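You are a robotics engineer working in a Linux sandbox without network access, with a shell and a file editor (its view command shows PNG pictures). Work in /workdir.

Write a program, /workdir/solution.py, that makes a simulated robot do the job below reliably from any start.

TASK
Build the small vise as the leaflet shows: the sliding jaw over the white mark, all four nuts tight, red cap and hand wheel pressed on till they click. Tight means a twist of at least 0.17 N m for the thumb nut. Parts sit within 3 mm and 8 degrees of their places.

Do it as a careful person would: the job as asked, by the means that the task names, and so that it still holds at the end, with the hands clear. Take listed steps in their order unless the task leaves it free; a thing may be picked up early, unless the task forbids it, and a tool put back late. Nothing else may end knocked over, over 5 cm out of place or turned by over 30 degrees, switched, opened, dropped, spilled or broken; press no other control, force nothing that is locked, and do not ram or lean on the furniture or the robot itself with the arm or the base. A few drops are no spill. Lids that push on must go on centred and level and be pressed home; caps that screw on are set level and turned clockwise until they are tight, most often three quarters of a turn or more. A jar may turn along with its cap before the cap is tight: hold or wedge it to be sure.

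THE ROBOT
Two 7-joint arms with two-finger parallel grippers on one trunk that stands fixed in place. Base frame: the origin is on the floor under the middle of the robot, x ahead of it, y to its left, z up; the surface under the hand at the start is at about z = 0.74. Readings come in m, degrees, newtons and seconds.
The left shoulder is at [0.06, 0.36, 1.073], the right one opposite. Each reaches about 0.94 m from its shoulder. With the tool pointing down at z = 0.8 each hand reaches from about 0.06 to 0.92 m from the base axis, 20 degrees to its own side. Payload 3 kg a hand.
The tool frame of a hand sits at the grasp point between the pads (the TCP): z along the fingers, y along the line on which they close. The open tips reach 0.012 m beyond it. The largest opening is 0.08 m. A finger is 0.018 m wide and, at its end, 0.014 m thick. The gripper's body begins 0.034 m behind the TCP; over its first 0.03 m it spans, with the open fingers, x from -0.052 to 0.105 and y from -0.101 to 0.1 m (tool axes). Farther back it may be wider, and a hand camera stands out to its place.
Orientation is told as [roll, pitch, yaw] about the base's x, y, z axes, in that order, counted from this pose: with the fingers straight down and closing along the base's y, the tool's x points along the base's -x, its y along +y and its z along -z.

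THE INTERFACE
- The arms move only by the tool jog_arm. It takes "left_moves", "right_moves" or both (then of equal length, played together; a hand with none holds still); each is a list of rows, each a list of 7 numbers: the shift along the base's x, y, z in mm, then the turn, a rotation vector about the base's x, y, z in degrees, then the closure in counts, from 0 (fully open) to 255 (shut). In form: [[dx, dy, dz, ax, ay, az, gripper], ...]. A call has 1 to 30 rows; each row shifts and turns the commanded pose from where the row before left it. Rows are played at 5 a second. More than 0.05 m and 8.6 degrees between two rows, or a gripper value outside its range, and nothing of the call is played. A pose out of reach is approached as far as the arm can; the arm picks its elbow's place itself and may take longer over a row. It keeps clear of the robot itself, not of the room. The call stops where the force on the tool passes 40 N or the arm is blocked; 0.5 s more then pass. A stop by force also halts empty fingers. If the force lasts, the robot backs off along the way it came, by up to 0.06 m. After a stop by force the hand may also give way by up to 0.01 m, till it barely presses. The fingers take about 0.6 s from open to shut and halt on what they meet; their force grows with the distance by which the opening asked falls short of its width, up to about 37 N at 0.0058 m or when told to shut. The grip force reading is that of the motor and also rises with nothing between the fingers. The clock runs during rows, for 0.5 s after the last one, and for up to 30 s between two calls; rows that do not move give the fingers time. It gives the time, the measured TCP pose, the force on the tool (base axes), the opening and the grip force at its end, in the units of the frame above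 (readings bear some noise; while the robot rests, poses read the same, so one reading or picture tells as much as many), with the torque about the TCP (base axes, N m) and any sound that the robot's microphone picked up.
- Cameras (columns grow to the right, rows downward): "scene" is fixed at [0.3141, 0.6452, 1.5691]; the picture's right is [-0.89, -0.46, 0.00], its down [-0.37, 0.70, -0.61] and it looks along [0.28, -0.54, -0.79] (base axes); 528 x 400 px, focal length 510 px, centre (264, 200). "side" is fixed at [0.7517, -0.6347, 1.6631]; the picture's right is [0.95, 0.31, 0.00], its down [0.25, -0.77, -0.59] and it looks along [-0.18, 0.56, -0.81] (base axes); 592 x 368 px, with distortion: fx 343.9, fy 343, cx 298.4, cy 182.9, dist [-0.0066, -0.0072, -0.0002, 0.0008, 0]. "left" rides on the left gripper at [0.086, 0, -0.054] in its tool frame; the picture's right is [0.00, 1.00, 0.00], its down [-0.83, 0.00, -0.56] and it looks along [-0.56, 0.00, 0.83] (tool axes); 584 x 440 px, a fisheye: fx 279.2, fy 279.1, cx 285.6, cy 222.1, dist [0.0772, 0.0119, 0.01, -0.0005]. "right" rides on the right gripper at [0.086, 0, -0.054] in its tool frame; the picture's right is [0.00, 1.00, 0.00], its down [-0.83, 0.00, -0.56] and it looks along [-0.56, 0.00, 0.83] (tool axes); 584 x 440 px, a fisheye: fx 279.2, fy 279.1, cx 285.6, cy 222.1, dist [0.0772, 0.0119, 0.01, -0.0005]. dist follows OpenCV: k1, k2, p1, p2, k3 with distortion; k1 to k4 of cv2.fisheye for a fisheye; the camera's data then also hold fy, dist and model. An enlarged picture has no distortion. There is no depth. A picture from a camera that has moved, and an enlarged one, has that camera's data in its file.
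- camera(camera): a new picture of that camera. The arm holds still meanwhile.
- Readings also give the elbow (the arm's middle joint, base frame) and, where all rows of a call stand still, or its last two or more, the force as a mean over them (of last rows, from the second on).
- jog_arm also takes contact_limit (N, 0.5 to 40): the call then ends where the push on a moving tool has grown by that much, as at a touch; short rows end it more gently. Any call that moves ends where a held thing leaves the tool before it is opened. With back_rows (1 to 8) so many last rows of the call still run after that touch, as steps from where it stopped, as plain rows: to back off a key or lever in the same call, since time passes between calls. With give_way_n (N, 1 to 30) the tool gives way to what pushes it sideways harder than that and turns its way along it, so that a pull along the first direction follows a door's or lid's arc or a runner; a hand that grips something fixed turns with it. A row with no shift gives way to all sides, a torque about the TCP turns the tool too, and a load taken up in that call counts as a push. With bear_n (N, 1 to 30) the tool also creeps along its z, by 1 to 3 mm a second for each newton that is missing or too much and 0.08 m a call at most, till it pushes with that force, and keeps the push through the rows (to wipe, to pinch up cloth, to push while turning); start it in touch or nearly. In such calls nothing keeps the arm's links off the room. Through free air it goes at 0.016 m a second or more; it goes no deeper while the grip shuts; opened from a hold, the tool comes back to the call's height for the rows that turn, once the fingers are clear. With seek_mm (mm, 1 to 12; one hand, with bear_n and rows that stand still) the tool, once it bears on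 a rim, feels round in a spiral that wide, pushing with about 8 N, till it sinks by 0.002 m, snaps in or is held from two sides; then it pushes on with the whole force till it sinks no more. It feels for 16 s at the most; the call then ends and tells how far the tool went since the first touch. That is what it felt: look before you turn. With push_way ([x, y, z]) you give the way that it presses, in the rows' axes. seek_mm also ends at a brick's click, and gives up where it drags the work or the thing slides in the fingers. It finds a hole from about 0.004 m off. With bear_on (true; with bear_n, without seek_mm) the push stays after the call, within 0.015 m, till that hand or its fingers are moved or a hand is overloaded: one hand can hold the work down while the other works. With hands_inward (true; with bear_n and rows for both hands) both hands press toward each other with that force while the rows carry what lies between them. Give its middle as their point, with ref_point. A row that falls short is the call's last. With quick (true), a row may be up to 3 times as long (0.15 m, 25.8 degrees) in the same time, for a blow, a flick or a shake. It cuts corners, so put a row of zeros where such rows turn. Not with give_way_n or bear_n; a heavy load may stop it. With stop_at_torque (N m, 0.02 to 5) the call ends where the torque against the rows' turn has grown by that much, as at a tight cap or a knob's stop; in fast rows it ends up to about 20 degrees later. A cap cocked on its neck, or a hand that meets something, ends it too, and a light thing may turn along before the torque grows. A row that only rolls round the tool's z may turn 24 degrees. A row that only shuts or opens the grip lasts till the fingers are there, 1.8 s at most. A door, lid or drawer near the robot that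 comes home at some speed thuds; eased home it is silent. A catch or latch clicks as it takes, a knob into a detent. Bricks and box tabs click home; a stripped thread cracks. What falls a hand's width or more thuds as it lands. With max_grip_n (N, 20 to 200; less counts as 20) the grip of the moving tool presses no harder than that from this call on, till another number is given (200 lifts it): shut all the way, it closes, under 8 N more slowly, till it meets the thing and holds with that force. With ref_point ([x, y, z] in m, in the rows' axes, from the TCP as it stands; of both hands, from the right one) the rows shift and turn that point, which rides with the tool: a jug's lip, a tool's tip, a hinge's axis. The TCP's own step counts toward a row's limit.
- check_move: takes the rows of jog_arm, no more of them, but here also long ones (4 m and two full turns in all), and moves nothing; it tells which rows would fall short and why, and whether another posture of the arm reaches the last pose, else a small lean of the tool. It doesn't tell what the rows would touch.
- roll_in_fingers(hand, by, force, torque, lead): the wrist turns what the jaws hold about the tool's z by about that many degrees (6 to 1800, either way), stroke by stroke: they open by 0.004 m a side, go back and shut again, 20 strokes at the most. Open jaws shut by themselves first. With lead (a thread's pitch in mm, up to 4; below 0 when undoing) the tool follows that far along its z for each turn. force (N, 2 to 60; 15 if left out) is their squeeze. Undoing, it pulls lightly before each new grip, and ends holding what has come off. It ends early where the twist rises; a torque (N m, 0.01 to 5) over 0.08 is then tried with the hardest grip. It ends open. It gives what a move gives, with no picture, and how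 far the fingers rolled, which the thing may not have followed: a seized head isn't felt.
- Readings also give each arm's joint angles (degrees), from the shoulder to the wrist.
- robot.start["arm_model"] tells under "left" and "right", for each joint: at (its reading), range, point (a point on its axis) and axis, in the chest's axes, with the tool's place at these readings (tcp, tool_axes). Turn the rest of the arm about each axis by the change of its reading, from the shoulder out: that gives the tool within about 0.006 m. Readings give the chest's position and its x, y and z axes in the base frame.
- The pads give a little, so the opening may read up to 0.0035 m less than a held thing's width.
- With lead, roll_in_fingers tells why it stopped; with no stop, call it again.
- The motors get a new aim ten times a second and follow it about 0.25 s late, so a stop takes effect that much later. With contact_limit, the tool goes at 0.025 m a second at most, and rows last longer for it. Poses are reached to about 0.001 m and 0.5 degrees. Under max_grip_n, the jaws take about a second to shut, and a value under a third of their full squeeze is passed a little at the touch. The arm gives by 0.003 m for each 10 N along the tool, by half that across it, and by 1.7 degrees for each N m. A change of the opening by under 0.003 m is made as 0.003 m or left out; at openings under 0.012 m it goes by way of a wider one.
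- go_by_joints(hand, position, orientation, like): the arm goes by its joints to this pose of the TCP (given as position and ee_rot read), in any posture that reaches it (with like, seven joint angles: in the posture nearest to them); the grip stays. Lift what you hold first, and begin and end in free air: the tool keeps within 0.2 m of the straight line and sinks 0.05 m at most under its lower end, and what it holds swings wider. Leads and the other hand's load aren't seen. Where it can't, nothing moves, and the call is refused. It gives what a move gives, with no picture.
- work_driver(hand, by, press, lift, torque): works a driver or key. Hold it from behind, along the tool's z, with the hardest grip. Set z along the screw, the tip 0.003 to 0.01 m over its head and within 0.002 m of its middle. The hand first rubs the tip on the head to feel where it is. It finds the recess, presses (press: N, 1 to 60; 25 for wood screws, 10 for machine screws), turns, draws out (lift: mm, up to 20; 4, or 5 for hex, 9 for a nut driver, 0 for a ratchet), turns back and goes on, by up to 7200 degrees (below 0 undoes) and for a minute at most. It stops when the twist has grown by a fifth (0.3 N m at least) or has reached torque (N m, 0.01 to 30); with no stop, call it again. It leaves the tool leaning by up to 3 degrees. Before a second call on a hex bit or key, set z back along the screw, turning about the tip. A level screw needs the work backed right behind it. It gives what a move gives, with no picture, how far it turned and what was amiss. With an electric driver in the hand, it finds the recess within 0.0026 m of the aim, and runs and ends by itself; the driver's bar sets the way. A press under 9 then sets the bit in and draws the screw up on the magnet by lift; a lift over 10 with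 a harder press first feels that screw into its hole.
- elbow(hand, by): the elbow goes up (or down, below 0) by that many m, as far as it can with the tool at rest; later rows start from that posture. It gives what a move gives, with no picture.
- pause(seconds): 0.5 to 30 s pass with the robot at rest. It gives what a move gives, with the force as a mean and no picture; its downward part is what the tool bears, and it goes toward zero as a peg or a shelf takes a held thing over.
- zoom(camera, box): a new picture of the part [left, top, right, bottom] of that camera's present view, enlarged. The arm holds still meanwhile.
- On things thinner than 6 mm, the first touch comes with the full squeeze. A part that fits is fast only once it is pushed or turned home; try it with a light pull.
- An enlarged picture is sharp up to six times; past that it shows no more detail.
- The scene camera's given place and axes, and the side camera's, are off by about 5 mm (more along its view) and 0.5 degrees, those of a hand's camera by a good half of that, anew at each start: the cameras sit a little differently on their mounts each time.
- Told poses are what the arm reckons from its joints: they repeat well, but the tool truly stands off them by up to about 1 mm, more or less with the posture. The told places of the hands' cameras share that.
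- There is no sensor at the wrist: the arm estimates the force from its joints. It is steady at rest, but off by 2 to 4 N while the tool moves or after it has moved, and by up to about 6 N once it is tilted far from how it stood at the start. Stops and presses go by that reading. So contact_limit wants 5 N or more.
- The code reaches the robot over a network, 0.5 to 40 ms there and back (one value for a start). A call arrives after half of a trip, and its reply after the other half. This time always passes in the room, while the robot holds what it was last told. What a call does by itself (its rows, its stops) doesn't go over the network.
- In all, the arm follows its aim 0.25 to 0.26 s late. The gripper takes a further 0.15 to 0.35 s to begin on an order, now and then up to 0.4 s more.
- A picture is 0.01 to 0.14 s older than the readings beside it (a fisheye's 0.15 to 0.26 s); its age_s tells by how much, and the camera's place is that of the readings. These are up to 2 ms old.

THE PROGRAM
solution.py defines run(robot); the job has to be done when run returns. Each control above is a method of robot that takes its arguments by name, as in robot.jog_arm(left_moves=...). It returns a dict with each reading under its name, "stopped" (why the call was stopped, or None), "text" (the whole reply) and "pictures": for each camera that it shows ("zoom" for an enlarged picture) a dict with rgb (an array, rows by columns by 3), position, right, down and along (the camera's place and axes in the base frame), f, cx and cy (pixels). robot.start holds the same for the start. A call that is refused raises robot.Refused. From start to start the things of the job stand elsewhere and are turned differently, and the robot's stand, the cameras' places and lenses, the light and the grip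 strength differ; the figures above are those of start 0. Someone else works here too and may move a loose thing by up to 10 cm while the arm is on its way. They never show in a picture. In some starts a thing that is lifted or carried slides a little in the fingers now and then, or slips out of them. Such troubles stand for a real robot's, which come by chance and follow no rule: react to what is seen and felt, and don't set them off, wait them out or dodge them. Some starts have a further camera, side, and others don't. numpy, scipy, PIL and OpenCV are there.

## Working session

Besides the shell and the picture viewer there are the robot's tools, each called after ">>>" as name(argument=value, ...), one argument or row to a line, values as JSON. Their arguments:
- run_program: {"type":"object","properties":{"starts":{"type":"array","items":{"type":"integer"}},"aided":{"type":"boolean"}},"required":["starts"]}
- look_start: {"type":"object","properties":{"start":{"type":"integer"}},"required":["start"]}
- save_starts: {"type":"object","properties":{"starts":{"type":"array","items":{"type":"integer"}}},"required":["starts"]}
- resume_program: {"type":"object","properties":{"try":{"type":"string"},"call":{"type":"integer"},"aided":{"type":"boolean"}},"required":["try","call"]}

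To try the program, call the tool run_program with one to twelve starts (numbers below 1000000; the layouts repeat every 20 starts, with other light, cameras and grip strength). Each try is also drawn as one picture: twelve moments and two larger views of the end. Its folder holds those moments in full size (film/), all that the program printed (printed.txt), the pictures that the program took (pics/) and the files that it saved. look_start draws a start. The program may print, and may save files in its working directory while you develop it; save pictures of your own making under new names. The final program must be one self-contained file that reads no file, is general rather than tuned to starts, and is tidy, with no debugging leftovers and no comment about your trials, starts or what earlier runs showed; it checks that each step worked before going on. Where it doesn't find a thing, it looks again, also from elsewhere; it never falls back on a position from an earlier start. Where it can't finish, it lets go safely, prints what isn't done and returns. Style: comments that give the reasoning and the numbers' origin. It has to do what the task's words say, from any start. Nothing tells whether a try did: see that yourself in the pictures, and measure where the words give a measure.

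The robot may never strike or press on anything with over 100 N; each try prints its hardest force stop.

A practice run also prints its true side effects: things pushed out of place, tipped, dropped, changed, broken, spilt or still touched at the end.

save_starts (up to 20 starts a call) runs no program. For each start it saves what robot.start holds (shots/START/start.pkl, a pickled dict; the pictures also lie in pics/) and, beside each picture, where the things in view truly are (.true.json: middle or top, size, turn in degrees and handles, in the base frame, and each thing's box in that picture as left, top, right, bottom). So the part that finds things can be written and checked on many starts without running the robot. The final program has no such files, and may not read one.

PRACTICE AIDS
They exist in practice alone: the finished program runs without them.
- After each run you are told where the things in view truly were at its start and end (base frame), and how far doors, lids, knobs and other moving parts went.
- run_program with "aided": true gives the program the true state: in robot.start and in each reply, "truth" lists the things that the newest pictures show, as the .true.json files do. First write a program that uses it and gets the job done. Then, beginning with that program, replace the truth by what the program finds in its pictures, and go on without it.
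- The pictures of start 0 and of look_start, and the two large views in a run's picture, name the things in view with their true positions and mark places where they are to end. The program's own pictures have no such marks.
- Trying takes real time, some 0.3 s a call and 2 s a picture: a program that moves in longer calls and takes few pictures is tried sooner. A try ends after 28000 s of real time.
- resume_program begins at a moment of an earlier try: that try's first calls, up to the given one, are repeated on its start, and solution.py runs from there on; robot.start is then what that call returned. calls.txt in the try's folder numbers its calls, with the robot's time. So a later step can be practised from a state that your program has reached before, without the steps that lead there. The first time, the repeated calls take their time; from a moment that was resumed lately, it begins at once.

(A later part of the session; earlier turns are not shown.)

```bash
cd /workdir && cat src/60_plan.py dev/c11.py dev/data.py dev/debug.py
```

```text
# ---------------------------------------------------------------------------------------------
# Planning: which hand takes a part how, and whether it has to be put down and taken anew.
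# ---------------------------------------------------------------------------------------------

SPREAD = 5.0         # the fingers come and go at least this much wider than the part
HOVER = 70.0         # so far beyond the tool, a thing is in the middle of the hand camera's view
PITCHES = np.arange(-180, 180, 10)


@dataclass(eq=False)
class Pinch:
    """A way to hold a part, in its own frame. The hand may pitch about the line on which the fingers close."""
    centre: tuple                # where the middle of the pads goes
    across: np.ndarray
    width: float
    backs: tuple                 # by how much they may stay behind that
    fitting: float = -1          # up to which pitch the part can be fitted so
    above: tuple = (0, 0, 1)     # where the hand is at pitch 0
    costs: tuple = (0, 0)        # for the two ways round


def jaw_pinches(back, front):
    """One finger goes into the T-slot. The other pinches are for setting a fallen jaw up."""
    return [Pinch(((back + front - 8) / 2, 0, 21), X, front - 8 - back, (0, 6), 30),
            Pinch(((back + front) / 2, 0, 12), X, front - back, (6, 14, 22)),
            Pinch((2, 0, 15), Z, 30, (0, 8, 16), above=(1, 0, 0))]


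PINCHES = {
    BED: [Pinch((0, y, 29), Y, 20, (0,), 20) for y in (-32, 32)],
    # The spindle is best held at its balance point, with its collar in view.
    SPINDLE: [Pinch((0, 0, z), X, 12, (4,), 20, (0, 1, 0), (3 + abs(z + 55) / 10, abs(z + 55) / 10)) for z in (-38, -55, -75, -95)],
    FIXED_JAW: jaw_pinches(-16, 26),
    SLIDING_JAW: jaw_pinches(-22, 28),
    KEEP: [Pinch((0, 0, 11), X, 32, (0, 3, 8), 30), Pinch((0, 0, 7), Z, 14, (0, 8), above=(1, 0, 0))],
    SADDLE: [Pinch((0, 0, 53), turn(a * Z) @ X, 12, (0,), 20) for a in range(0, 180, 45)] +
            [Pinch((0, 0, 26), Y, 43, (0, 6)), Pinch((0, 0, 28), X, 26, (0, 6))],
    # A face sinks into its slot, so it is held by its top: across its thickness, or by its ends beside the cap.
    FACE: [Pinch((6, 0, 24), X, 12, (0, -5), 0), Pinch((5, 0, 24), Y, 56, (0, -5), 0, costs=(2, 2)),
           Pinch((7.7, 0, 12), Y, 46, (3, 6, 9))],
    NUT: [Pinch((0, 0, 10), X, 24, (4, 6), 0, costs=(0,)), Pinch((0, 0, 5), X, 24, (4, 7), costs=(0,)),
          Pinch((0, 0, 7.5), Z, 15, (3,), above=(0, 1, 0), costs=(0,))],
    CAP: [Pinch((0, 0, 6.5), X, 22, (4.5, 6.5), 0, costs=(0,)), Pinch((0, 0, 9), X, 22, (5, 8), costs=(0,)),
          Pinch((0, 0, 7), Z, 14, (3,), above=(0, 1, 0), costs=(0,))],
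    WHEEL: [Pinch((0, 0, 19), X, 53, (-3, 3), 20, (0, 1, 0))],
}


class Holds:
    """All holds of a kind, as arrays over its pinches' variants and PITCHES: the tool's pose in the part's
    frame, the width, the cost (infinite if the hand doesn't fit), and whether the part can be fitted so."""

    def __init__(self, kind):
        rows = []
        for pinch in PINCHES[kind]:
            for side, cost in zip((1, -1), pinch.costs):
                y, z = side * pinch.across, -np.array(pinch.above, float)
                for back in pinch.backs:
                    tools = np.array([frame(np.c_[np.cross(y, z), y, z] @ turn(pitch * Y), pinch.centre) @ shift(z=-3 - back)
                                      for pitch in PITCHES])
                    rows.append((tools, np.full(len(tools), pinch.width), np.abs(PITCHES) <= pinch.fitting,
                                 cost + abs(back - pinch.backs[0]) / 6 + self._cost(kind.shape, tools, pinch.width)))
        self.tools, self.widths, self.fitting, self.costs = map(np.array, zip(*rows))

    @staticmethod
    def _cost(shape, tools, width):
        """Little contact with the pads costs; the rest of the hand has to stay clear of the part."""
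        pads = [grid(np.arange(-8, 9, 2), [k * (width / 2 - 1)], np.arange(-5, 12, 2)) for k in (-1, 1)]
        contact = np.min([np.sum(shape.distance(place_each(tools, pad)) < 0, 1) for pad in pads], 0)
        clear = hand_shape(width + 2).distance(place_each(inv(tools), shape.skin)).min(1) > 0
        return np.where(clear & (contact >= 5), 12 / (contact + 1), np.inf)


holds_of = lru_cache(maxsize=None)(Holds)


@dataclass(eq=False)
class Step:
    """One part of the leaflet's order, and where it goes in its host."""
    kind: Kind
    host: Kind
    pose: np.ndarray
    depth: float                 # from the first possible touch to its seat
    short: float = 0.0           # the hand lets go, or begins to turn, so far before the seat
    spread: float = SPREAD
    way: tuple = (0, 0, -1)      # in the host's frame
    rise: float = 0.0            # from so much higher the host can be seen past the part

    def target(self, scene, back=0.0):
        """Where the part goes, and the way it goes there, in the base frame."""
        host = self.host_in(scene).pose
        way = host[:3, :3] @ self.way
        return moved(host @ self.pose, -back * way), way

    def host_in(self, scene):
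        return next(thing for thing in scene.bed + scene.built if thing.kind is self.host)


LYING = np.c_[Y, Z, X]           # a round part's axis along the bed
STEPS = [
    Step(SPINDLE, BED, frame(LYING, (83.6, 0, SEAT + 6)), 16, spread=2.5),     # the channel just takes the fingers
    Step(FIXED_JAW, BED, shift(-STUD_X, 0, WAYS), 37),
    Step(KEEP, BED, shift(STUD_X, 0, WAYS), 21),
    *[Step(NUT, BED, shift(x, y, WAYS + thick), 7, 5.7)
      for x, thick in ((-STUD_X, 30), (STUD_X, 14)) for y in (-STUD_Y, STUD_Y)],
    Step(SADDLE, BED, shift(MARK, 0, 15.7), 26),
    Step(SLIDING_JAW, SADDLE, frame(turn(180 * Z), (0, 0, WAYS - 15.7)), 40),
    Step(CAP, SADDLE, shift(0, 0, WAYS + 30 - 15.7), 10),
    Step(FACE, FIXED_JAW, shift(18.7, 0, 6), 24, 11),                          # it drops the rest by itself
    Step(FACE, SLIDING_JAW, shift(20.7, 0, 6), 24, 11),
    Step(WHEEL, BED, frame(LYING, (119.8, 0, SEAT + 6)), 11.5, way=(-1, 0, 0), rise=55),
]


@dataclass(eq=False)
class Move:
    """A part is taken with the tool at pick and let go with the tool at put: in its seat, or to be taken anew."""
    cost: float
    arm: Arm
    hold: np.ndarray
    width: float
    pick: np.ndarray
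    put: np.ndarray
    final: bool
    thing: Thing = None


class Planner:
    def __init__(self, scene, arms):
        self.scene, self.arms, self.avoided = scene, arms, []

    def table(self, kind, pose, usable, without=(), step=None, margin=0.0):
        """For each arm and hold, the cost of having the part at pose, and the tool's pose for that.
        With a step, it is fitted there. margin is reach to spare."""
        holds = holds_of(kind)
        tools = pose @ np.array(kind.twins) @ holds.tools[:, :, None]
        leans = np.degrees(np.arccos(np.clip(-tools[..., 2, 2], -1, 1)))
        usable = (usable & np.isfinite(holds.costs))[..., None] & (leans < 62)
        rooms, cloth = np.full(leans.shape, -1.0), np.zeros(leans.shape)
        for width in np.unique(holds.widths[usable.any(2)]):
            these = usable & (holds.widths == width)[..., None]
            hand = hand_shape(width + (step.spread if step else SPREAD))
            rooms[these], cloth[these] = self.scene.room(hand, tools[these], without)
        if step and kind is NUT:
            rooms[:] = rooms.min(2, keepdims=True)                    # the hand turns all round there
        usable &= rooms > (0 if step else 0.6)
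        costs = np.full((len(self.arms), *leans.shape), np.inf)
        for arm, cost in zip(self.arms, costs):
            radii = arm.radius(tools[..., :3, 3])
            cost[usable] = (leans / 25 + 0.6 * np.maximum(5 - rooms, 0) + np.maximum(10 - cloth, 0) / 8
                            + np.maximum(radii - 740, 0) / 30 + np.abs(arm.wrist(tools)[0] + 20) / 150)[usable]
            for tool in self.avoided:
                cost += 3 * (np.abs((tools - tool) * (50, 50, 50, 1)).max((-1, -2)) < 10)
            cost[radii > 950] = np.inf
            lifted = 60 * Z if step is None else step.rise * Z - (step.depth + 14) * step.target(self.scene)[1]
            outward = margin * unit((pose[:3, 3] - arm.shoulder) * (1, 1, 0))
            for poses in (moved(tools, outward), tools @ shift(z=-HOVER), moved(tools, lifted)):
                if np.isfinite(cost).any():
                    cost[np.isfinite(cost)] += arm.strain(poses[np.isfinite(cost)]) / 80
        variants, pitches = np.indices(holds.costs.shape)
        return costs.min(3), tools[variants, pitches, costs.argmin(3)]

    def fitting(self, step, without=(), margin=0.0):
        return self.table(step.kind, step.target(self.scene, step.short)[0], holds_of(step.kind).fitting, without, step, margin)

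    def spots(self, thing):
        """A few free places to put the part down: away from the edge, in easy reach of both hands if possible."""
        scene, chart = self.scene, self.scene.chart
        points = grid(np.arange(330, 800, 20), np.arange(-500, 500, 20), [TABLE])
        for point in points:
            point[2] = scene.level(point)
        inland = cv2.erode(np.uint8(chart.top & (scene.heights == 0)), np.ones((31, 31)))
        free = np.where(chart.at(inland, points) > 0.9, 90.0, 0)
        for other in scene.solids(thing) + scene.leaflet:
            if other in scene.boards:                                  # well on a board or well beside it
                outside = np.abs(unplace(other.pose, points)[:, :2]) - other.shape.corners.max(0)[:2]
                free = np.minimum(free, np.abs(outside.max(1)) + 25)
            else:
                free = np.minimum(free, other.distance(points + 15 * Z))
        radii = np.array([arm.radius(points) for arm in self.arms])
        costs = (norm(points - thing.middle, axis=1) / 200 + np.maximum(np.abs(radii - 540) - 100, 0).sum(0) / 50
                 + np.maximum(thing.shape.radius + 70 - free, 0) / 15)
        costs[free < min(thing.shape.radius + 25, 85)] = np.inf
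        chosen = []
        while len(chosen) < 3 and np.isfinite(costs.min()):
            chosen.append(points[costs.argmin()])
            costs[norm(points - chosen[-1], axis=1) < 110] = np.inf
        return chosen

    def plan(self, things, step):
        """The first of the fewest moves that bring one of the things to its seat; None if there are none."""
        kind, holds = step.kind, holds_of(step.kind)

        def cheapest(picks, puts, final):
            costs = picks[0] + puts[0] + holds.costs
            k = np.unravel_index(costs.argmin(), costs.shape)
            return Move(costs[k], self.arms[k[0]], holds.tools[k[1:]], holds.widths[k[1:]], picks[1][k], puts[1][k], final)

        def tilted(table):
            """A part may be let go up to 20 degrees off its rest; it falls into it."""
            costs = np.array([np.roll(table[0], k, 2) + k * k for k in range(-2, 3)])
            tools = np.array([np.roll(table[1], k, 2) for k in range(-2, 3)])
            return costs.min(0), tools[(costs.argmin(0), *np.indices(costs.shape[1:]))]

        @lru_cache(maxsize=None)
        def rests(thing):
            poses = [kind.resting(up, yaw, at) for at in self.spots(thing) for up in kind.ups
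                     for yaw in range(0, 360, 360 if kind.twins is SPINS and abs(up[2]) == 1 else 45)]
            return [(pose, -(pose @ np.array(kind.twins) @ holds.tools[:, :, None])[..., 2, 2].min(2),
                     lru_cache(maxsize=None)(lambda pose=pose: self.table(kind, pose, True, [thing]))) for pose in poses]

        def first_move(thing, picks, more):
            if more == 0:
                return cheapest(picks, fittings[thing], True)
            moves, taken = [], np.isfinite(picks[0] + holds.costs).any(0)
            for _, downward, table in rests(thing):
                # The tables take long, so rests are passed over for which the hand would have to lie flat.
                if (downward[taken] > 0.4).any() and (more > 1 or (downward[holds.fitting] > 0.5).any()):
                    move = cheapest(picks, tilted(table()), False)
                    if np.isfinite(move.cost):
                        move.cost += first_move(thing, table(), more - 1).cost
                    moves.append(move)
                    if sum(np.isfinite(move.cost) for move in moves) > 3 - more:
                        break
            return min(moves, key=lambda move: move.cost, default=Move(np.inf, *[None] * 6))

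        fittings = {thing: self.fitting(step, [thing]) for thing in things}
        for more in range(4):
            if more < 2:
                picks = {thing: self.table(kind, thing.pose, holds.fitting | (more > 0), [thing]) for thing in things}
            moves = [replace(first_move(thing, picks[thing], more), thing=thing) for thing in things
                     if np.isfinite(fittings[thing][0]).any()]
            if any(np.isfinite(move.cost) for move in moves):
                return min(moves, key=lambda move: move.cost)
        return None

    def handovers(self, pose, steps):
        """With the bed at pose, how many parts would have to change hands; infinite if one couldn't be fitted."""
        scene, count = copy(self.scene), 0
        scene.bed, scene.built, scene.loose = [Thing(BED.shape, pose, BED)], [], []
        for step in STEPS:
            scene.built.append(Thing(step.kind.shape, step.target(scene)[0], step.kind))
        parts = scene.built
        for step in steps[::-1]:                                       # the wheel is the hardest to get at
            scene.built = parts[:STEPS.index(step)]
            able = np.isfinite(Planner(scene, self.arms).fitting(step, margin=20)[0]).any((1, 2))
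            if not able.any():
                return np.inf
            reached = [[arm.radius(thing.middle) < 780 for arm in self.arms] for thing in self.scene.loose if thing.kind is step.kind]
            count += np.mean([not (able & arms).any() for arms in reached] or [0]) * (5 if step.kind is SPINDLE else 1)
        return count

    def drag(self, steps):
        """The move that slides the bed to where all parts can be fitted; None if it best stays where it is."""
        scene, bed, holds = self.scene, self.scene.bed[0], holds_of(BED)
        best, least = None, self.handovers(bed.pose, steps)
        picks = self.table(BED, bed.pose, holds.fitting, [bed])
        # Held by a wall, the bed turns only while it slides, by about a degree in 4 mm.
        ways = [way for way in grid(*[np.arange(-250, 251, 25)] * 2, np.arange(-45, 46, 15)) if 4 * abs(way[2]) < norm(way[:2])]
        for effort, x, y, yaw in sorted((1 + norm(way[:2]) / 100 + abs(way[2]) / 20, *way) for way in ways):
            if effort >= least:
                break
            poses = np.array([moved(bed.pose @ frame(turn(s * yaw * Z)), (s * x, s * y, 0)) for s in np.linspace(0, 1, 9)])
            room, cloth = scene.room(BED.shape, moved(poses, 12 * Z), [bed, *scene.built], 12)
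            if (room[1:] < min(room[0], 12) - 0.5).any() or cloth.min() < min(cloth[0], 0) or not (
                    scene.chart.at(scene.chart.top, place(poses[-1], 1.3 * BED.shape.corners)) > 0.9).all():
                continue
            puts = self.table(BED, poses[-1], holds.fitting, [bed, *scene.built])
            costs = picks[0] + puts[0] + holds.costs
            costs[np.abs([arm.wrist(a)[0] - arm.wrist(b)[0] for arm, a, b in zip(self.arms, picks[1], puts[1])]) > 120] = np.inf
            k = np.unravel_index(costs.argmin(), costs.shape)
            total = effort + self.handovers(poses[-1], steps) if np.isfinite(costs[k]) else np.inf
            if total < least:
                best, least = Move(total, self.arms[k[0]], holds.tools[k[1:]], 20, picks[1][k], puts[1][k], False, bed), total
        return best
from data import *
import time
for s in map(int,sys.argv[1:]):
    sc,arms=scene_of(s); pl=Planner(sc,arms); t0=time.time(); out=[]
    h=pl.handovers(sc.bed[0].pose,STEPS); m=pl.drag(STEPS)
    if m:
        new=m.put@inv(m.hold); out.append(f"h{h:.1f} drag {m.arm.side[0]} {new[:2,3]-sc.bed[0].pose[:2,3]} {yaw_of(new@inv(sc.bed[0].pose)):.0f} c{m.cost:.1f}"); sc.move_vise(new)
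    else: out.append(f'h{h:.1f}')
    out.append(f'{time.time()-t0:.0f}s')
    for st in STEPS:
        txt=st.kind.name[:4]
        for k in range(5):
            t1=time.time(); m=pl.plan([x for x in sc.loose if x.kind is st.kind],st)
            if m is None: txt+=' NONE'; break
            txt+=f" {m.arm.side[0]}{m.cost:.0f}"+(f"[{time.time()-t1:.0f}s]" if time.time()-t1>4 else '')
            if m.final: break
            p=m.put@inv(m.hold); p=unspun(st.kind,p)
            up=min(st.kind.ups,key=lambda u:min(angle((p@w)[:3,:3]@u,Z) for w in st.kind.twins)); w=min(st.kind.twins,key=lambda w:angle((p@w)[:3,:3]@up,Z)); p=p@w
            mid=place(p,st.kind.shape.middle); txt+=f"({angle(m.pick[:3,2],-Z):.0f}>{angle(m.put[:3,2],-Z):.0f} t{angle(p[:3,:3]@up,Z):.0f})"
            m.thing.pose=st.kind.resting(up,yaw_of(p[:3,:3]@swing(up,Z).T),np.r_[mid[:2],sc.level(mid)])
        x=m.thing if m else [x for x in sc.loose if x.kind is st.kind][0]
        sc.loose.remove(x); x.pose=st.target(sc)[0]; sc.built.append(x); out.append(txt)
    print(s,f'{time.time()-t0:.0f}s',' | '.join(out),flush=True)
import pickle,sys,os
sys.path.insert(0,'/workdir/dev')
from core import *
exec(open('/workdir/dev/debug.py').read())
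def folder(s): return f'/workdir/runs/{16 if s<10 else 17:03d}_start{s}'
AB={'blue vise bed':'bed','vise spindle':'spindle','bronze saddle':'saddle','fixed jaw':'fixed jaw','sliding jaw':'sliding jaw','spindle keep':'keep','copper jaw face':'face','thumb nut':'nut','retaining cap':'cap','hand wheel':'wheel','fittings board':'fittings board','jaw board':'jaw board','vise leaflet':'leaflet','blue work t-shirt':'shirt','yellow polishing cloth':'cloth'}
def load(s,ks=(0,1,2)):
    d=pickle.load(open(folder(s)+'/survey.pkl','rb')); cams={}
    for side,c in zip(('left','right'),d['cal']):
        view=View(dict(rgb=c['rgb'],f=c['f'],cx=c['centre'][0]+.5,cy=c['centre'][1]+.5),CAMERA,None,c['gap'],None); lines=finger_edges(c['gap'])
        if c['share']<.6:
            fits=[fit(lines,p,[view],reach=2,slack=(4,4,4,.5,.5,.5),pivot=view.pose) for p in search(lines,[shift(*a) for a in grid(*[np.arange(-9,10,3.)]*3)],[view],grid(*[(-1,0,1)]*3),1.2,count=5)]
            c['camera']=inv(max(fits,key=lambda f:f[1])[0])@CAMERA
        cams[side]=c['camera'],c['rgb'][-90:-20,100:-100].mean((0,1))
    views=[]
    for v in d['views']:
        if v['k'] in ks:
            w=View(v,v['tool']@cams[v['side']][0],v['tool'],v['gap'],cams[v['side']][1]); w.key=(v['side'],v['k']); views.append(w)
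    truth=[]
    for t in d['truth'].values():
        c=1000*np.array(t['centre'])
        if t['name'] in AB and not any(AB[t['name']]==u['kind'] and norm(u['c']-c)<5 for u in truth): truth.append(dict(t,kind=AB[t['name']],c=c))
    return views,truth,d['start']
def true_pose(t):
    if 'yaw' not in t: return None
    k=t['kind']; c=t['c']; R=turn(t['yaw']*Z)
    if k=='spindle':
        h=turn((t['yaw']+90)*Z)@X; return frame(np.c_[np.cross(Z,h),Z,h],c)@shift(z=57.7)
    if t['tilt']>2: return None
    off={'bed':(0,0,39.5),'fixed jaw':(5,0,15),'sliding jaw':(3,0,15),'keep':(0,0,7),'saddle':(0,0,33),'face':(6,0,12),'nut':(0,0,7.5),'cap':(0,0,7),'fittings board':(0,0,8),'jaw board':(0,0,14.5)}.get(k)
    if off is None: return None
    return frame(R@turn(180*Z*(k=='sliding jaw')),c)@shift(*-np.array(off))
class FakeRobot:
    def __init__(s,start): s.start=dict(start,pictures=pickle.load(open('/workdir/shots/0/start.pkl','rb'))['pictures'])
def scene_of(s):
    d=pickle.load(open(f'/workdir/pics/scene{s}.pkl','rb')); sc=Scene(); sc.chart=Chart.__new__(Chart); sc.chart.top=d['top']; sc.heights=d['heights']
    K={k.name:k for k in PARTS+[BED,JAW_BOARD,FITTINGS_BOARD]}
    for k in('bed','loose','boards','cradles','leaflet'):
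        setattr(sc,k,[Thing(K[n].shape,p,K[n]) if n in K else Thing(cradle_shape() if k=='cradles' else leaflet_shape(),p) for n,p in d[k]])
    r=FakeRobot(d['start']); return sc,[Arm(r,'left'),Arm(r,'right')]
def plot(sc,box=(200,950,-620,620),k=1.):
    W,Hh=int((box[3]-box[2])*k),int((box[1]-box[0])*k); im=np.full((Hh,W,3),40,np.uint8)
    px=lambda p:np.int32(np.c_[(box[3]-p[...,1])*k,(box[1]-p[...,0])*k])
    g=grid(box[1]-np.arange(Hh)/k,box[3]-np.arange(W)/k,[0]); im[sc.chart.at(sc.chart.top,g).reshape(Hh,W)>.5]=(80,110,80)
    h=sc.chart.at(sc.heights,g).reshape(Hh,W); im[h>0]=np.uint8(np.c_[80+h[h>0],60+0*h[h>0],40+0*h[h>0]])
    col=dict(wood=(70,110,150),blue=(200,60,0),grey=(170,170,170),brass=(0,200,230),copper=(40,90,220),red=(0,0,255))
    for x in sc.leaflet: cv2.polylines(im,[px(place(x.pose,[(0,-210,0),(0,210,0),(0,210,297),(0,-210,297)]))],True,(255,255,255))
    for x in sc.boards+sc.bed+sc.built+sc.loose:
        for pts in [grid(*b.T) for b in x.shape.boxes]+[np.vstack([r*sphere(1)*0+np.array([r*turn(a*Z)@X for a in range(0,360,30)])+(a,b,z) for z in e]) for a,b,r,*e in x.shape.rods]:
            hull=cv2.convexHull(px(place(x.pose,pts))); cv2.fillConvexPoly(im,hull,col[x.kind.material]); cv2.polylines(im,[hull],True,(0,0,0))
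    return im
# ---- debug layer (never part of the final file) ----
import pickle as _pk, time as _tm
np.set_printoptions(precision=2,suppress=True,linewidth=200)
def log(*a):
    with open('log.txt','a') as f: f.write(' '.join(str(x) for x in a)+'\n')
def ps(T): return f"{T[:3,3]} r{turn_of(T[:3,:3])}"
def draw(view,items,name):
    im=view.rgb[:,:,::-1].copy()
    for (shape,pose,others),col in zip(items,[(0,0,255),(0,255,0),(255,0,255),(0,255,255)]*9):
        P,_=view.outline(shape,pose,others)
        for u in view.project(place(pose,P)): cv2.circle(im,(int(u[0]*16),int(u[1]*16)),14,col,-1,cv2.LINE_AA,4)
    cv2.imwrite(name,im)
class Spy:
    def __init__(s,r):
        s.r=r; s.start=dict(r.start)
        if 'left' not in (s.start.get('pictures') or {}) or 'arm_model' not in s.start:
            o=_pk.load(open('/workdir/shots/0/start.pkl','rb')); s.start['pictures']=o['pictures']; s.start.setdefault('arm_model',o['arm_model'])
        s.t0=_tm.time(); s.Refused=r.Refused; s.n=0; s.truth=r.start.get('truth'); s.time=0
    def __getattr__(s,k):
        f=getattr(s.r,k)
        def call(**a):
            s.n+=1; rep=f(**a); s.time=rep.get('time',s.time)
            if rep.get('truth'): s.truth=rep['truth']
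            odd=[l for l in rep.get('text','').split('\n') if not l.startswith(('time','left_','right_','chest','stops so far','left joints allow','right joints allow','every row')) and 'wrist_force' not in l[:40]]
            if odd and k!='zoom': log('   #',s.n,k,' | '.join(odd)[:400],rep.get('left_joint angles') if 'short' in str(odd) else '',rep.get('right_joint angles') if 'short' in str(odd) else '')
            return rep
        return call
```

```bash
cd /workdir && cat dev/elib.py dev/e1.py dev/e3.py dev/e4.py dev/e5.py dev/e6.py dev/c10.py
```

```text
class Th:
    def __init__(s,shape,pose): s.shape=shape; s.pose=pose
    middle=property(lambda s: place(s.pose,s.shape.middle))
N=[0]
def shot(v,items,tag):
    N[0]+=1; draw(v,items,f'd{N[0]:02d}_{tag}.jpg')
def P(c,yaw,off=0): return frame(turn(yaw*Z),c)@shift(off)
def st(a,tag): log(tag,'n',a.robot.n,'pos',a.pose[:3,3],'err',a.pose[:3,3]-a.aim[:3,3],turn_of(a.pose[:3,:3]@a.aim[:3,:3].T),'F',a.force,'T',a.torque,'gap',round(a.gap,1),a.stopped or '')
def travel(a,goal,z=900):
    way=[moved(a.aim,Z*max(0,z-a.aim[2,3])),moved(goal,Z*max(0,z-goal[2,3])),goal]; log('reach',a.reaches(way),a.strain(way)); a.go(*way)
def pick(a,t,G,width,tag,spread=14):
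    a.opening=min(80,width+spread)
    travel(a,t.pose@G@shift(z=-55))
    v=a.look(place(t.pose,t.shape.middle+(t.shape.corners-t.shape.middle)*1.1)+np.sign(place(t.pose,t.shape.corners)-t.middle)*8)
    f=[fit(t.shape,p,[v],reach=2.5,slack=(5,5,1.5,1,1,8)) for p in search(t.shape,[t.pose],[v],grid(np.arange(-6,7,1.5),np.arange(-6,7,1.5),[0]),2)]
    pose,sc=max(f,key=lambda x:x[1]); log(tag,'seen',ps(inv(t.pose)@pose),round(sc,2)); t.pose=pose; shot(v,[(t.shape,t.pose,())],tag+'_pick')
    a.go(t.pose@G@shift(z=-25)); a.go(t.pose@G,step=8); a.rest(); st(a,'at grasp')
    a.grip(0); a.rest(); st(a,'gripped')
    a.go(a.aim@shift(z=-35),step=10); a.rest(); st(a,'lifted')
def align(a,t,G,bed,target,way,hover,tag,built=()):
    goal=bed.pose@target@G
    w=bed.pose[:3,:3]@way
    pts=np.r_[place(a.aim@inv(G),t.shape.corners),place(bed.pose@target,t.shape.corners),place(bed.pose@target,t.shape.middle+grid((-45,45),(-45,45),[0]))]
    v=a.look(pts); t.pose=a.pose@inv(G)
    bp,s1=fit(bed.shape,bed.pose,[v],[t,*built],reach=3,slack=(4,4,1,.3,.3,2))
    tp,s2=fit(t.shape,t.pose,[v],[],reach=3,slack=(3,.6,3,1.5,6,1.5),pivot=a.pose)
    log(tag,'bed moved',ps(inv(bed.pose)@bp),round(s1,2),'in hand',ps(inv(a.pose)@tp@G),round(s2,2),'rel',ps(inv(bp@target)@tp))
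    bed.pose=bp; t.pose=tp; shot(v,[(bed.shape,bp,[t,*built]),(t.shape,tp,())],tag+'_align')
    return inv(tp)@a.pose
def put(a,t,G,bed,target,clear,tag,built,width,spread=6):
    travel(a,moved(bed.pose@target@G,Z*(clear+12)))
    G=align(a,t,G,bed,target,-Z,clear,tag,built)
    a.go(moved(bed.pose@target@G,Z*(clear+2)),step=4); a.rest(); st(a,'near')
    G=align(a,t,G,bed,target,-Z,clear,tag,built)
    goal=bed.pose@target@G
    a.go(moved(a.aim,np.r_[(goal[:3,3]-a.pose[:3,3])[:2],-1]),step=1); a.rest(); st(a,'nudged'); log('  off',a.pose[:3,3]-goal[:3,3])
    a.go(moved(a.aim,Z*(goal[2,3]-8-a.aim[2,3])),step=2,contact_limit=12); a.rest(); st(a,'down'); log('  off',a.pose[:3,3]-goal[:3,3])
    if a.pose[2,3]-goal[2,3]>8:
        align(a,t,G,bed,target,-Z,clear,tag,built)
        a.play([a.aim]*5,bear_n=12,seek_mm=3); st(a,'seek'); log('  off',a.pose[:3,3]-goal[:3,3])
        a.go(moved(a.aim,Z*(goal[2,3]-8-a.aim[2,3])),step=2,contact_limit=12); a.rest(); st(a,'down'); log('  off',a.pose[:3,3]-goal[:3,3])
    a.grip(width+spread); a.rest(); st(a,'open')
    a.go(moved(a.aim,Z*15),step=3); st(a,'up'); a.go(moved(a.aim,Z*30))
    t.pose=bed.pose@target
    a.grip(70)
    v=a.look(np.r_[place(t.pose,t.shape.corners),place(t.pose,t.shape.middle+grid((-50,50),(-50,50),[0]))])
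    bp,s1=fit(bed.shape,bed.pose,[v],[t,*built],reach=3,slack=(4,4,1,.3,.3,2))
    f=[fit(t.shape,p,[v],[bed,*built],reach=2,slack=(4,4,4,2,2,2)) for p in search(t.shape,[t.pose],[v],grid([-1.5,0,1.5],[-1.5,0,1.5],np.arange(-9,10,1.)),1.5,[bed,*built])]
    tp,s2=max(f,key=lambda x:x[1])
    log(tag,'placed',ps(inv(bp@target)@tp),round(s1,2),round(s2,2)); shot(v,[(bed.shape,bp,[t,*built]),(t.shape,tp,[bed,*built])],tag+'_done'); bed.pose=bp; t.pose=tp
class Th:
    def __init__(s,shape,pose): s.shape=shape; s.pose=pose
    middle=property(lambda s: place(s.pose,s.shape.middle))
N=[0]
def shot(v,items,tag):
    N[0]+=1; draw(v,items,f'd{N[0]:02d}_{tag}.jpg')
def P(c,yaw,off=0): return frame(turn(yaw*Z),c)@shift(off)
def st(a,tag): log(tag,'n',a.robot.n,'pos',a.pose[:3,3],'err',a.pose[:3,3]-a.aim[:3,3],turn_of(a.pose[:3,:3]@a.aim[:3,:3].T),'F',a.force,'T',a.torque,'gap',round(a.gap,1),a.stopped or '')
def travel(a,goal,z=900):
    a.go(moved(a.aim,Z*max(0,z-a.aim[2,3])),moved(goal,Z*max(0,z-goal[2,3])),goal)
def pick(a,t,G,width,tag,spread=14):
    a.opening=min(80,width+spread)
    travel(a,t.pose@G@shift(z=-55))
    v=a.look(place(t.pose,t.shape.middle+(t.shape.corners-t.shape.middle)*1.1)+np.sign(place(t.pose,t.shape.corners)-t.middle)*8)
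    f=[fit(t.shape,p,[v],reach=2.5,slack=(5,5,1.5,1,1,8)) for p in search(t.shape,[t.pose],[v],grid(np.arange(-6,7,1.5),np.arange(-6,7,1.5),[0]),2)]
    pose,sc=max(f,key=lambda x:x[1]); log(tag,'seen',ps(inv(t.pose)@pose),round(sc,2)); t.pose=pose; shot(v,[(t.shape,t.pose,())],tag+'_pick')
    a.go(t.pose@G@shift(z=-25)); a.go(t.pose@G,step=8); a.rest(); st(a,'at grasp')
    a.grip(0); a.rest(); st(a,'gripped')
    a.go(moved(a.aim,Z*30),step=10); a.rest(); st(a,'lifted')
def align(a,t,G,bed,target,way,hover,tag,built=()):
    goal=bed.pose@target@G
    w=bed.pose[:3,:3]@way
    pts=np.r_[place(a.aim@inv(G),t.shape.corners),place(bed.pose@target,t.shape.corners),place(bed.pose@target,t.shape.middle+grid((-45,45),(-45,45),[0]))]
    v=a.look(pts); t.pose=a.pose@inv(G)
    bp,s1=fit(bed.shape,bed.pose,[v],[t,*built],reach=3,slack=(4,4,1,.3,.3,2))
    tp,s2=fit(t.shape,t.pose,[v],[],reach=3,slack=(3,.6,3,1.5,6,1.5),pivot=a.pose)
    log(tag,'bed moved',ps(inv(bed.pose)@bp),round(s1,2),'in hand',ps(inv(a.pose)@tp@G),round(s2,2),'rel',ps(inv(bp@target)@tp))
    bed.pose=bp; t.pose=tp; shot(v,[(bed.shape,bp,[t,*built]),(t.shape,tp,())],tag+'_align')
    return inv(tp)@a.pose
def put(a,t,G,bed,target,clear,tag,built,width,spread=6):
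    travel(a,moved(bed.pose@target@G,Z*(clear+12)))
    G=align(a,t,G,bed,target,-Z,clear,tag,built)
    a.go(moved(bed.pose@target@G,Z*(clear+2)),step=4); a.rest(); st(a,'near')
    G=align(a,t,G,bed,target,-Z,clear,tag,built)
    goal=bed.pose@target@G
    a.go(moved(a.aim,np.r_[(goal[:3,3]-a.pose[:3,3])[:2],-1]),step=1); a.rest(); st(a,'nudged'); log('  off',a.pose[:3,3]-goal[:3,3])
    a.go(moved(a.aim,Z*(goal[2,3]-8-a.aim[2,3])),step=2,contact_limit=8); a.rest(); st(a,'down'); log('  off',a.pose[:3,3]-goal[:3,3])
    if a.pose[2,3]-goal[2,3]>8:
        align(a,t,G,bed,target,-Z,clear,tag,built)
        a.play([a.aim]*5,bear_n=8,seek_mm=3); log(a.text[-500:]); st(a,'seek'); log('  off',a.pose[:3,3]-goal[:3,3])
        a.go(moved(a.aim,Z*(goal[2,3]-8-a.aim[2,3])),step=2,contact_limit=8); a.rest(); st(a,'down'); log('  off',a.pose[:3,3]-goal[:3,3])
    a.grip(width+spread); a.rest(); st(a,'open')
    a.go(moved(a.aim,Z*15),step=3); st(a,'up'); a.go(moved(a.aim,Z*30))
    t.pose=bed.pose@target
    a.grip(70)
    v=a.look(np.r_[place(t.pose,t.shape.corners),place(t.pose,t.shape.middle+grid((-50,50),(-50,50),[0]))])
    bp,s1=fit(bed.shape,bed.pose,[v],[t,*built],reach=3,slack=(4,4,1,.3,.3,2))
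    f=[fit(t.shape,p,[v],[bed,*built],reach=2,slack=(4,4,4,2,2,2)) for p in search(t.shape,[t.pose],[v],grid([-1.5,0,1.5],[-1.5,0,1.5],np.arange(-9,10,1.)),1.5,[bed,*built])]
    tp,s2=max(f,key=lambda x:x[1])
    log(tag,'placed',ps(inv(bp@target)@tp),round(s1,2),round(s2,2)); shot(v,[(bed.shape,bp,[t,*built]),(t.shape,tp,[bed,*built])],tag+'_done'); bed.pose=bp; t.pose=tp
def run(robot):
    r=Spy(robot); L,R=Arm(r,'left'),Arm(r,'right')
    for a in (L,R): log('cal',a.calibrate(),ps(inv(CAMERA)@a.camera))
    R.go(tool_down((380,-520,1100),0))
    bed=Th(bed_shape(),P((505,42,740),-25.4))
    sp=Th(spindle_shape(),frame(np.c_[X,Z,-Y],(534,251,770)))
    fixed=Th(jaw_shape(-16,26,(-26,26),3.6),P((345,414,756),6)); keep=Th(keep_shape(),P((363,201,756),162))
    sad=Th(saddle_shape(),P((633,287,740),-26))
    log(L.check([tool_down((500,300,900),0),tool_down((950,300,800),0)]))
    log(L.check([tool_down((500,300,900),0),tool_down((500,300,800),30)]))
    # spindle: own y up, own z to the stub
    G=frame(np.c_[-Z,X,-Y],(0,7,-55)); assert np.linalg.det(G[:3,:3])>0
    pick(L,sp,G,12,'spindle',20)
    put(L,sp,G,bed,frame(np.c_[Y,Z,X],(83.6,0,29)),24,'spindle',[],12,2.5)
    G=frame(turn(90*Z)@DOWN,(1,0,23))
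    pick(L,fixed,G,34,'fixed',16)
    put(L,fixed,G,bed,shift(-84,0,42),37,'fixed',[sp],34,10)
    G=frame(turn(-90*Z)@DOWN,(0,0,14))
    pick(L,keep,G,32,'keep',16)
    put(L,keep,G,bed,shift(84,0,42),21,'keep',[sp,fixed],32,10)
    L.go(moved(L.aim,Z*100)); L.go(tool_down((380,520,1100),0))
    _pk.dump(dict(bed=bed.pose,L=L.camera,R=R.camera),open('state.pkl','wb'))
def run(robot):
    r=Spy(robot); L,R=Arm(r,'left'),Arm(r,'right'); S=_pk.load(open('/workdir/runs/011_start11/state.pkl','rb')); L.camera=S['L']; R.camera=S['R']
    bed=Th(bed_shape(),S['bed']); sp=Th(spindle_shape(),bed.pose@frame(np.c_[Y,Z,X],(83.6,0,35.2)))
    fixed=Th(jaw_shape(-16,26,(-26,26),3.6),P((345,414,756),6)); keep=Th(keep_shape(),bed.pose@shift(84,0,42))
    c=[frame(turn(y*Z)@DOWN,(1,0,24))@frame(turn(p*Y)) for y in (90,-90) for p in (0,10,20,30,-10,-20)]
    for G in c: log(L.strain([fixed.pose@G,fixed.pose@G@shift(z=-55),moved(fixed.pose@G@shift(z=-55),50*Z),bed.pose@shift(-84,0,42)@G]))
    G=min(c,key=lambda G:L.strain([fixed.pose@G,fixed.pose@G@shift(z=-55),moved(fixed.pose@G@shift(z=-55),50*Z),bed.pose@shift(-84,0,42)@G]).max())
    L.go(tool_down((450,400,1000),0))
    pick(L,fixed,G,34,'fixed',16)
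    put(L,fixed,G,bed,shift(-84,0,42),37,'fixed',[sp,keep],34,10)
    L.go(moved(L.aim,Z*100)); L.go(tool_down((420,520,1100),0))
    _pk.dump(dict(bed=bed.pose,L=L.camera,R=R.camera),open('state.pkl','wb'))
    built=[sp,keep,fixed]
    a=R
    for c,x,y,tip,base in (((508,-197,756),-84,26,79,72),((441,-237,756),84,26,63,56)):
        t=Th(nut_shape(),P(c,0)); G=frame(DOWN,(0,0,15))
        pick(a,t,G,24,'nut',16)
        target=frame(turn(25*Z),(x,y,base)); clear=tip-base
        travel(a,moved(bed.pose@target@G,Z*(clear+12)))
        G=align(a,t,G,bed,target,-Z,clear,'nut',built)
        a.go(moved(bed.pose@target@G,Z*(clear+2)),step=4); a.rest(); st(a,'near')
        G=align(a,t,G,bed,target,-Z,clear,'nut',built); goal=bed.pose@target@G
        a.go(moved(a.aim,np.r_[(goal[:3,3]-a.pose[:3,3])[:2],-1]),step=1); a.rest(); log('  off',a.pose[:3,3]-goal[:3,3])
        a.go(moved(a.aim,Z*(goal[2,3]-3-a.aim[2,3])),step=1,contact_limit=6); a.rest(); st(a,'down'); log('  off',a.pose[:3,3]-goal[:3,3])
        align(a,t,G,bed,target,-Z,clear,'nut',built)
        if x<0:
            for k in range(2):
                a.play([a.aim@frame(turn(15*i*Z)) for i in range(1,7)],bear_n=5); a.rest(); st(a,'turned'); log('  off',a.pose[:3,3]-goal[:3,3])
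        for k in range(3):
            rep=r.roll_in_fingers(hand='right',by=1080,force=15,torque=0.25,lead=1.0); a.read(rep); a.aim=a.pose; a.opening=a.gap; a.settled=False; st(a,'rolled'); log('  off',a.pose[:3,3]-goal[:3,3],r.time,[x for x in r.truth if x['name']=='thumb nut'][:4])
            if 'twist' in a.text or 'tight' in a.text: break
        a.grip(40); a.go(moved(a.aim,Z*35)); t.pose=bed.pose@target
        v=a.look(place(t.pose,grid((-40,40),(-40,40),[0]))); shot(v,[(t.shape,t.pose,built)],'nutdone')
def roll(r,a,**k):
    rep=r.roll_in_fingers(hand=a.side,**k); a.read(rep); a.aim=a.pose; a.opening=a.gap; a.settled=False; st(a,'rolled '+str(k))
def best(a,t,c,tp):
    sc=[a.strain([t.pose@G,t.pose@G@shift(z=-55),tp@G]).max()+w for w,G in c]; log('strain',np.array(sc)); return c[int(np.argmin(sc))][1]
def run(robot):
    r=Spy(robot); L,R=Arm(r,'left'),Arm(r,'right'); S=_pk.load(open('/workdir/runs/013_start11/state.pkl','rb')); L.camera=S['L']; R.camera=S['R']
    bed=Th(bed_shape(),moved(S['bed'],(-2,-.5,0))); sp=Th(spindle_shape(),bed.pose@frame(np.c_[Y,Z,X],(83.6,0,35.2)))
    fixed=Th(jaw_shape(-16,26,(-26,26),3.6),bed.pose@shift(-84,0,42)); keep=Th(keep_shape(),bed.pose@shift(84,0,42)); built=[sp,keep,fixed]
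    R.go(moved(R.aim,-35*Z),step=10)
    for tq in (.25,.35,.5,.8): roll(r,R,by=180,force=15,torque=tq,lead=1.0)
    R.go(moved(R.aim,100*Z)); R.go(tool_down((420,-520,1100),0)); log('real',_tm.time()-r.t0,r.time)
    sad=Th(saddle_shape(),P((633.5,287,740),-26)); T=shift(24,0,15.7)
    G=best(L,sad,[(0,frame(turn(y*Z)@DOWN,(0,0,56))) for y in (0,180)],bed.pose@T)
    pick(L,sad,G,12,'saddle',20); put(L,sad,G,bed,T,26,'saddle',built,12,12); built.append(sad)
    sl=Th(jaw_shape(-22,28,(0,),6.5),P((364.5,300,756),90)); T=frame(turn(180*Z),(24,0,42))
    G=best(L,sl,[(abs(p),frame(turn(y*Z)@DOWN,(-1,0,24))@frame(turn(p*Y))) for y in (90,-90) for p in (0,10,20)],bed.pose@T)
    pick(L,sl,G,42,'slide',10); put(L,sl,G,bed,T,40,'slide',built,42,10); built.append(sl)
    L.go(moved(L.aim,Z*100)); L.go(tool_down((420,520,1100),0)); log('real',_tm.time()-r.t0,r.time)
    _pk.dump(dict(bed=bed.pose,L=L.camera,R=R.camera),open('state.pkl','wb'))
    a=R; t=Th(cap_shape(),P((313,-216,740),0)); target=frame(turn(25*Z),(24,0,72)); clear=10
    G=best(R,t,[(abs(p),frame(turn(y*Z)@DOWN,(0,0,14))@frame(turn(p*Y))) for y in (0,) for p in (0,10,20)],bed.pose@target)
    pick(a,t,G,22,'cap',16)
    travel(a,moved(bed.pose@target@G,Z*(clear+12)))
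    G=align(a,t,G,bed,target,-Z,clear,'cap',built)
    a.go(moved(bed.pose@target@G,Z*(clear+2)),step=4); a.rest(); st(a,'near')
    G=align(a,t,G,bed,target,-Z,clear,'cap',built); goal=bed.pose@target@G
    a.go(moved(a.aim,np.r_[(goal[:3,3]-a.pose[:3,3])[:2],-1]),step=1); a.rest(); log('  off',a.pose[:3,3]-goal[:3,3])
    for k in range(11):
        a.play([moved(a.aim,-Z),moved(a.aim,-2*Z)]); a.read(r.pause(seconds=.5)); st(a,'press'); log('  off',a.pose[:3,3]-goal[:3,3])
        if a.force[2]>30: break
    a.go(moved(a.aim,6*Z),step=2); a.grip(40); a.go(moved(a.aim,Z*35)); t.pose=bed.pose@target
    v=a.look(place(t.pose,grid((-40,40),(-40,40),[0]))); shot(v,[(t.shape,t.pose,built)],'capdone')
    R.go(moved(R.aim,100*Z)); R.go(tool_down((420,-520,1100),0)); log('real',_tm.time()-r.t0,r.time)
def best(a,t,c,tp):
    sc=[a.strain([t.pose@G,t.pose@G@shift(z=-55),tp@G]).max()+w for w,G in c]; log('strain',np.array(sc)); return c[int(np.argmin(sc))][1]
def run(robot):
    r=Spy(robot); L,R=Arm(r,'left'),Arm(r,'right'); S=_pk.load(open('/workdir/runs/014_start11/state.pkl','rb')); L.camera=S['L']; R.camera=S['R']
    bed=Th(bed_shape(),S['bed']); sp=Th(spindle_shape(),bed.pose@frame(np.c_[Y,Z,X],(83.6,0,35.2)))
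    fixed=Th(jaw_shape(-16,26,(-26,26),3.6),bed.pose@shift(-84,0,42)); keep=Th(keep_shape(),bed.pose@shift(84,0,42))
    sl=Th(jaw_shape(-22,28,(0,),6.5),bed.pose@frame(turn(180*Z),(24,0,42))); cap=Th(cap_shape(),bed.pose@shift(24,0,72))
    built=[sp,keep,fixed,sl,cap]
    a=L
    for c,yaw,jaw,slot,offs in (((387,348,756),-96,fixed,18.7,(0,)),((414,409,756),62,sl,20.7,(-21,21))):
        t=Th(face_shape(),P(c,yaw,-6)); rel=shift(slot,0,6)
        G=best(L,t,[(abs(p),frame(turn(y*Z)@DOWN,(6,o,27))@frame(turn(p*Y))) for y in (90,-90) for p in (0,) for o in offs],jaw.pose@rel)
        pick(L,t,G,12,'face',14)
        travel(a,moved(jaw.pose@rel@G,Z*(24+20)))
        for k in range(2):
            v=a.look(np.r_[place(a.aim@inv(G),t.shape.corners),place(jaw.pose,jaw.shape.corners)]); t.pose=a.pose@inv(G)
            others=[b for b in built if b is not jaw]+[bed,t]
            jp,s1=fit(jaw.shape,jaw.pose,[v],others,reach=3,slack=(3,3,.5,.3,.3,3))
            tp,s2=fit(t.shape,t.pose,[v],[],reach=3,slack=(3,.6,3,1.5,6,1.5),pivot=a.pose)
            log('jaw moved',ps(inv(jaw.pose)@jp),round(s1,2),'in hand',ps(inv(a.pose)@tp@G),round(s2,2),'rel',ps(inv(jp@rel)@tp))
            jaw.pose=jp; t.pose=tp; shot(v,[(jaw.shape,jp,others),(t.shape,tp,())],'face_align'); G=inv(tp)@a.pose; goal=jaw.pose@rel@G
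            if k==0: a.go(moved(goal,Z*26.5),step=4); a.rest(); st(a,'near')
        a.go(moved(a.aim,np.r_[(goal[:3,3]-a.pose[:3,3])[:2],-1]),step=1); a.rest(); st(a,'nudged'); log('  off',a.pose[:3,3]-goal[:3,3])
        a.go(moved(a.aim,Z*(goal[2,3]+10.5-a.aim[2,3])),step=2,contact_limit=8); a.rest(); st(a,'down'); log('  off',a.pose[:3,3]-goal[:3,3])
        if a.pose[2,3]-goal[2,3]>18:
            a.play([a.aim]*5,bear_n=8,seek_mm=3); st(a,'seek'); log('  off',a.pose[:3,3]-goal[:3,3])
        a.grip(20); a.rest(); st(a,'open'); a.go(moved(a.aim,Z*15),step=3); a.go(moved(a.aim,Z*20)); a.grip(70)
        t.pose=jaw.pose@rel
        v=a.look(place(jaw.pose,jaw.shape.corners*1.2))
        f=[fit(t.shape,p,[v],[bed,*built],reach=2,slack=(2,2,4,4,2,2)) for p in search(t.shape,[t.pose],[v],grid([-1,0,1],[-1,0,1],np.arange(-2,14,1.)),1.5,[bed,*built])]
        tp,s2=max(f,key=lambda x:x[1]); log('placed',ps(inv(t.pose)@tp),round(s2,2),[x for x in r.truth if 'face' in x['name']]); shot(v,[(t.shape,tp,[bed,*built])],'face_done'); built.append(t)
    L.go(moved(L.aim,Z*100)); L.go(tool_down((420,520,1100),0)); log('real',_tm.time()-r.t0,r.time)
    a=R; h=np.array([np.cos(np.radians(-104)),np.sin(np.radians(-104)),0])
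    t=Th(wheel_shape(),frame(np.c_[np.cross(Z,h),Z,h],(579,-303,774))@shift(z=-13)); target=frame(np.c_[Y,Z,X],(112,0,35.2))
    G=frame(np.c_[Z,np.cross(-Y,Z),-Y],(0,0,19)); log(R.strain([t.pose@G,bed.pose@target@G]),t.pose@G)
    pick(a,t,G,54,'wheel',18)
    pre=bed.pose@shift(30)@target@G
    travel(a,moved(pre,Z*50)); a.go(pre,step=10)
    G=align(a,t,G,bed,target,-X,20,'wheel',built)
    a.go(bed.pose@shift(22)@target@G,step=4); a.rest(); st(a,'near')
    G=align(a,t,G,bed,target,-X,20,'wheel',built); goal=bed.pose@target@G; bx=bed.pose[:3,0]
    def off(): return (a.pose[:3,3]-goal[:3,3])@bed.pose[:3,:3]
    o=off(); a.go(moved(a.aim,bed.pose[:3,:3]@np.r_[-1,-o[1:]]),step=1); a.rest(); log('  off',off())
    for k in range(19):
        a.play([moved(a.aim,-bx),moved(a.aim,-2*bx)]); a.read(r.pause(seconds=.5)); log('  off',off(),'F',a.force@bed.pose[:3,:3],a.torque,a.gap)
        if abs(a.force@bx)>30 or off()[0]<-6: break
    a.go(moved(a.aim,4*bx),step=2); a.grip(75); a.go(moved(a.aim,Z*60)); t.pose=bed.pose@target
    v=a.look(place(t.pose,grid((-50,50),(-50,50),(-60,30)))); 
    bp,s1=fit(bed.shape,bed.pose,[v],[t,*built],reach=6,slack=(6,4,1,.3,.3,2)); tp,s2=fit(t.shape,bp@target,[v],[bed,*built],reach=4,slack=(1,1,5,1,1,1))
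    log('bed',ps(inv(bed.pose)@bp),s1,'wheel',ps(inv(bp)@tp),s2,[x for x in r.truth if 'wheel' in x['name'] or 'bed' in x['name']])
    shot(v,[(t.shape,tp,built),(bed.shape,bp,[t,*built])],'wheeldone')
    R.go(moved(R.aim,100*Z)); R.go(tool_down((420,-520,1100),0)); log('real',_tm.time()-r.t0,r.time)
def run(robot):
    r=Spy(robot); arms=[Arm(r,'left'),Arm(r,'right')]; out=dict(views=[],cal=[],truth={})
    def keep():
        for t in r.truth or []: out['truth'][(t['name'],tuple(t['centre']))]=t
    keep()
    for a in arms:
        a.go(tool_down((420,520*a.sign,1100),0)); log('park',a.stopped)
    for a in arms:
        a.rest(); v=a.look(place(a.pose,grid((-15,15),(-50,50),(-20,15))))
        s=a.calibrate(); log('cal',s,ps(inv(CAMERA)@a.camera)); out['cal'].append(dict(rgb=v.rgb,f=v.f,centre=v.centre,camera=a.camera,gap=a.gap,share=s))
        for k,at in enumerate(((420,520*a.sign,1100),(420,150*a.sign,1080),(640,330*a.sign,1060))):
            a.go(tool_down(at,0)); a.rest(); log('at',a.pose[:3,3],a.stopped)
            for u in (-165,0,165):
                for w in (90,250):
                    rep=r.zoom(camera=a.side,box=[292+u-90,w-90,292+u+90,w+90]); p=rep['pictures']['zoom']; keep()
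                    out['views'].append(dict(side=a.side,k=k,rgb=p['rgb'],f=p['f'],cx=p['cx'],cy=p['cy'],tool=a.pose,camera=a.camera,gap=a.gap,told=np.c_[p['right'],p['down'],p['along'],1000*np.array(p['position'])]))
        a.go(tool_down((420,520*a.sign,1100),0))
    out['start']={k:v for k,v in robot.start.items() if k not in('pictures','truth')}
    _pk.dump(out,open('survey.pkl','wb')); log('real',_tm.time()-r.t0,r.time,_tm.time())
# cache scenes
from data import *
for s in map(int,sys.argv[1:]):
    views,truth,start=load(s); sc=Scene(); sc.update(views); out=[]
    for t in truth:
        if t['kind']=='leaflet': out.append(f"leaflet {unplace(frame(turn(yaw_of(sc.leaflet[0].pose)*Z),sc.leaflet[0].pose[:3,3]),t['c'])} {yaw_of(sc.leaflet[0].pose)-90-t['yaw']:.0f}")
        if t['kind'] in('shirt','cloth','leaflet'): continue
        m=[x for x in sc.solids() if x.kind and x.kind.name==t['kind']]
        e=min([norm((x.middle-t['c'])*(1,1,'board' not in t['kind'])) for x in m],default=999)
        if e>4.5: out.append(f"BAD {t['kind']} {e:.0f}")
    print(s,out,flush=True)
    pickle.dump(dict(top=sc.chart.top,heights=sc.heights,start=start,**{k:[(x.kind.name if x.kind else k,x.pose) for x in getattr(sc,k)] for k in('bed','loose','boards','cradles','leaflet')}),open(f'/workdir/pics/scene{s}.pkl','wb'))
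```

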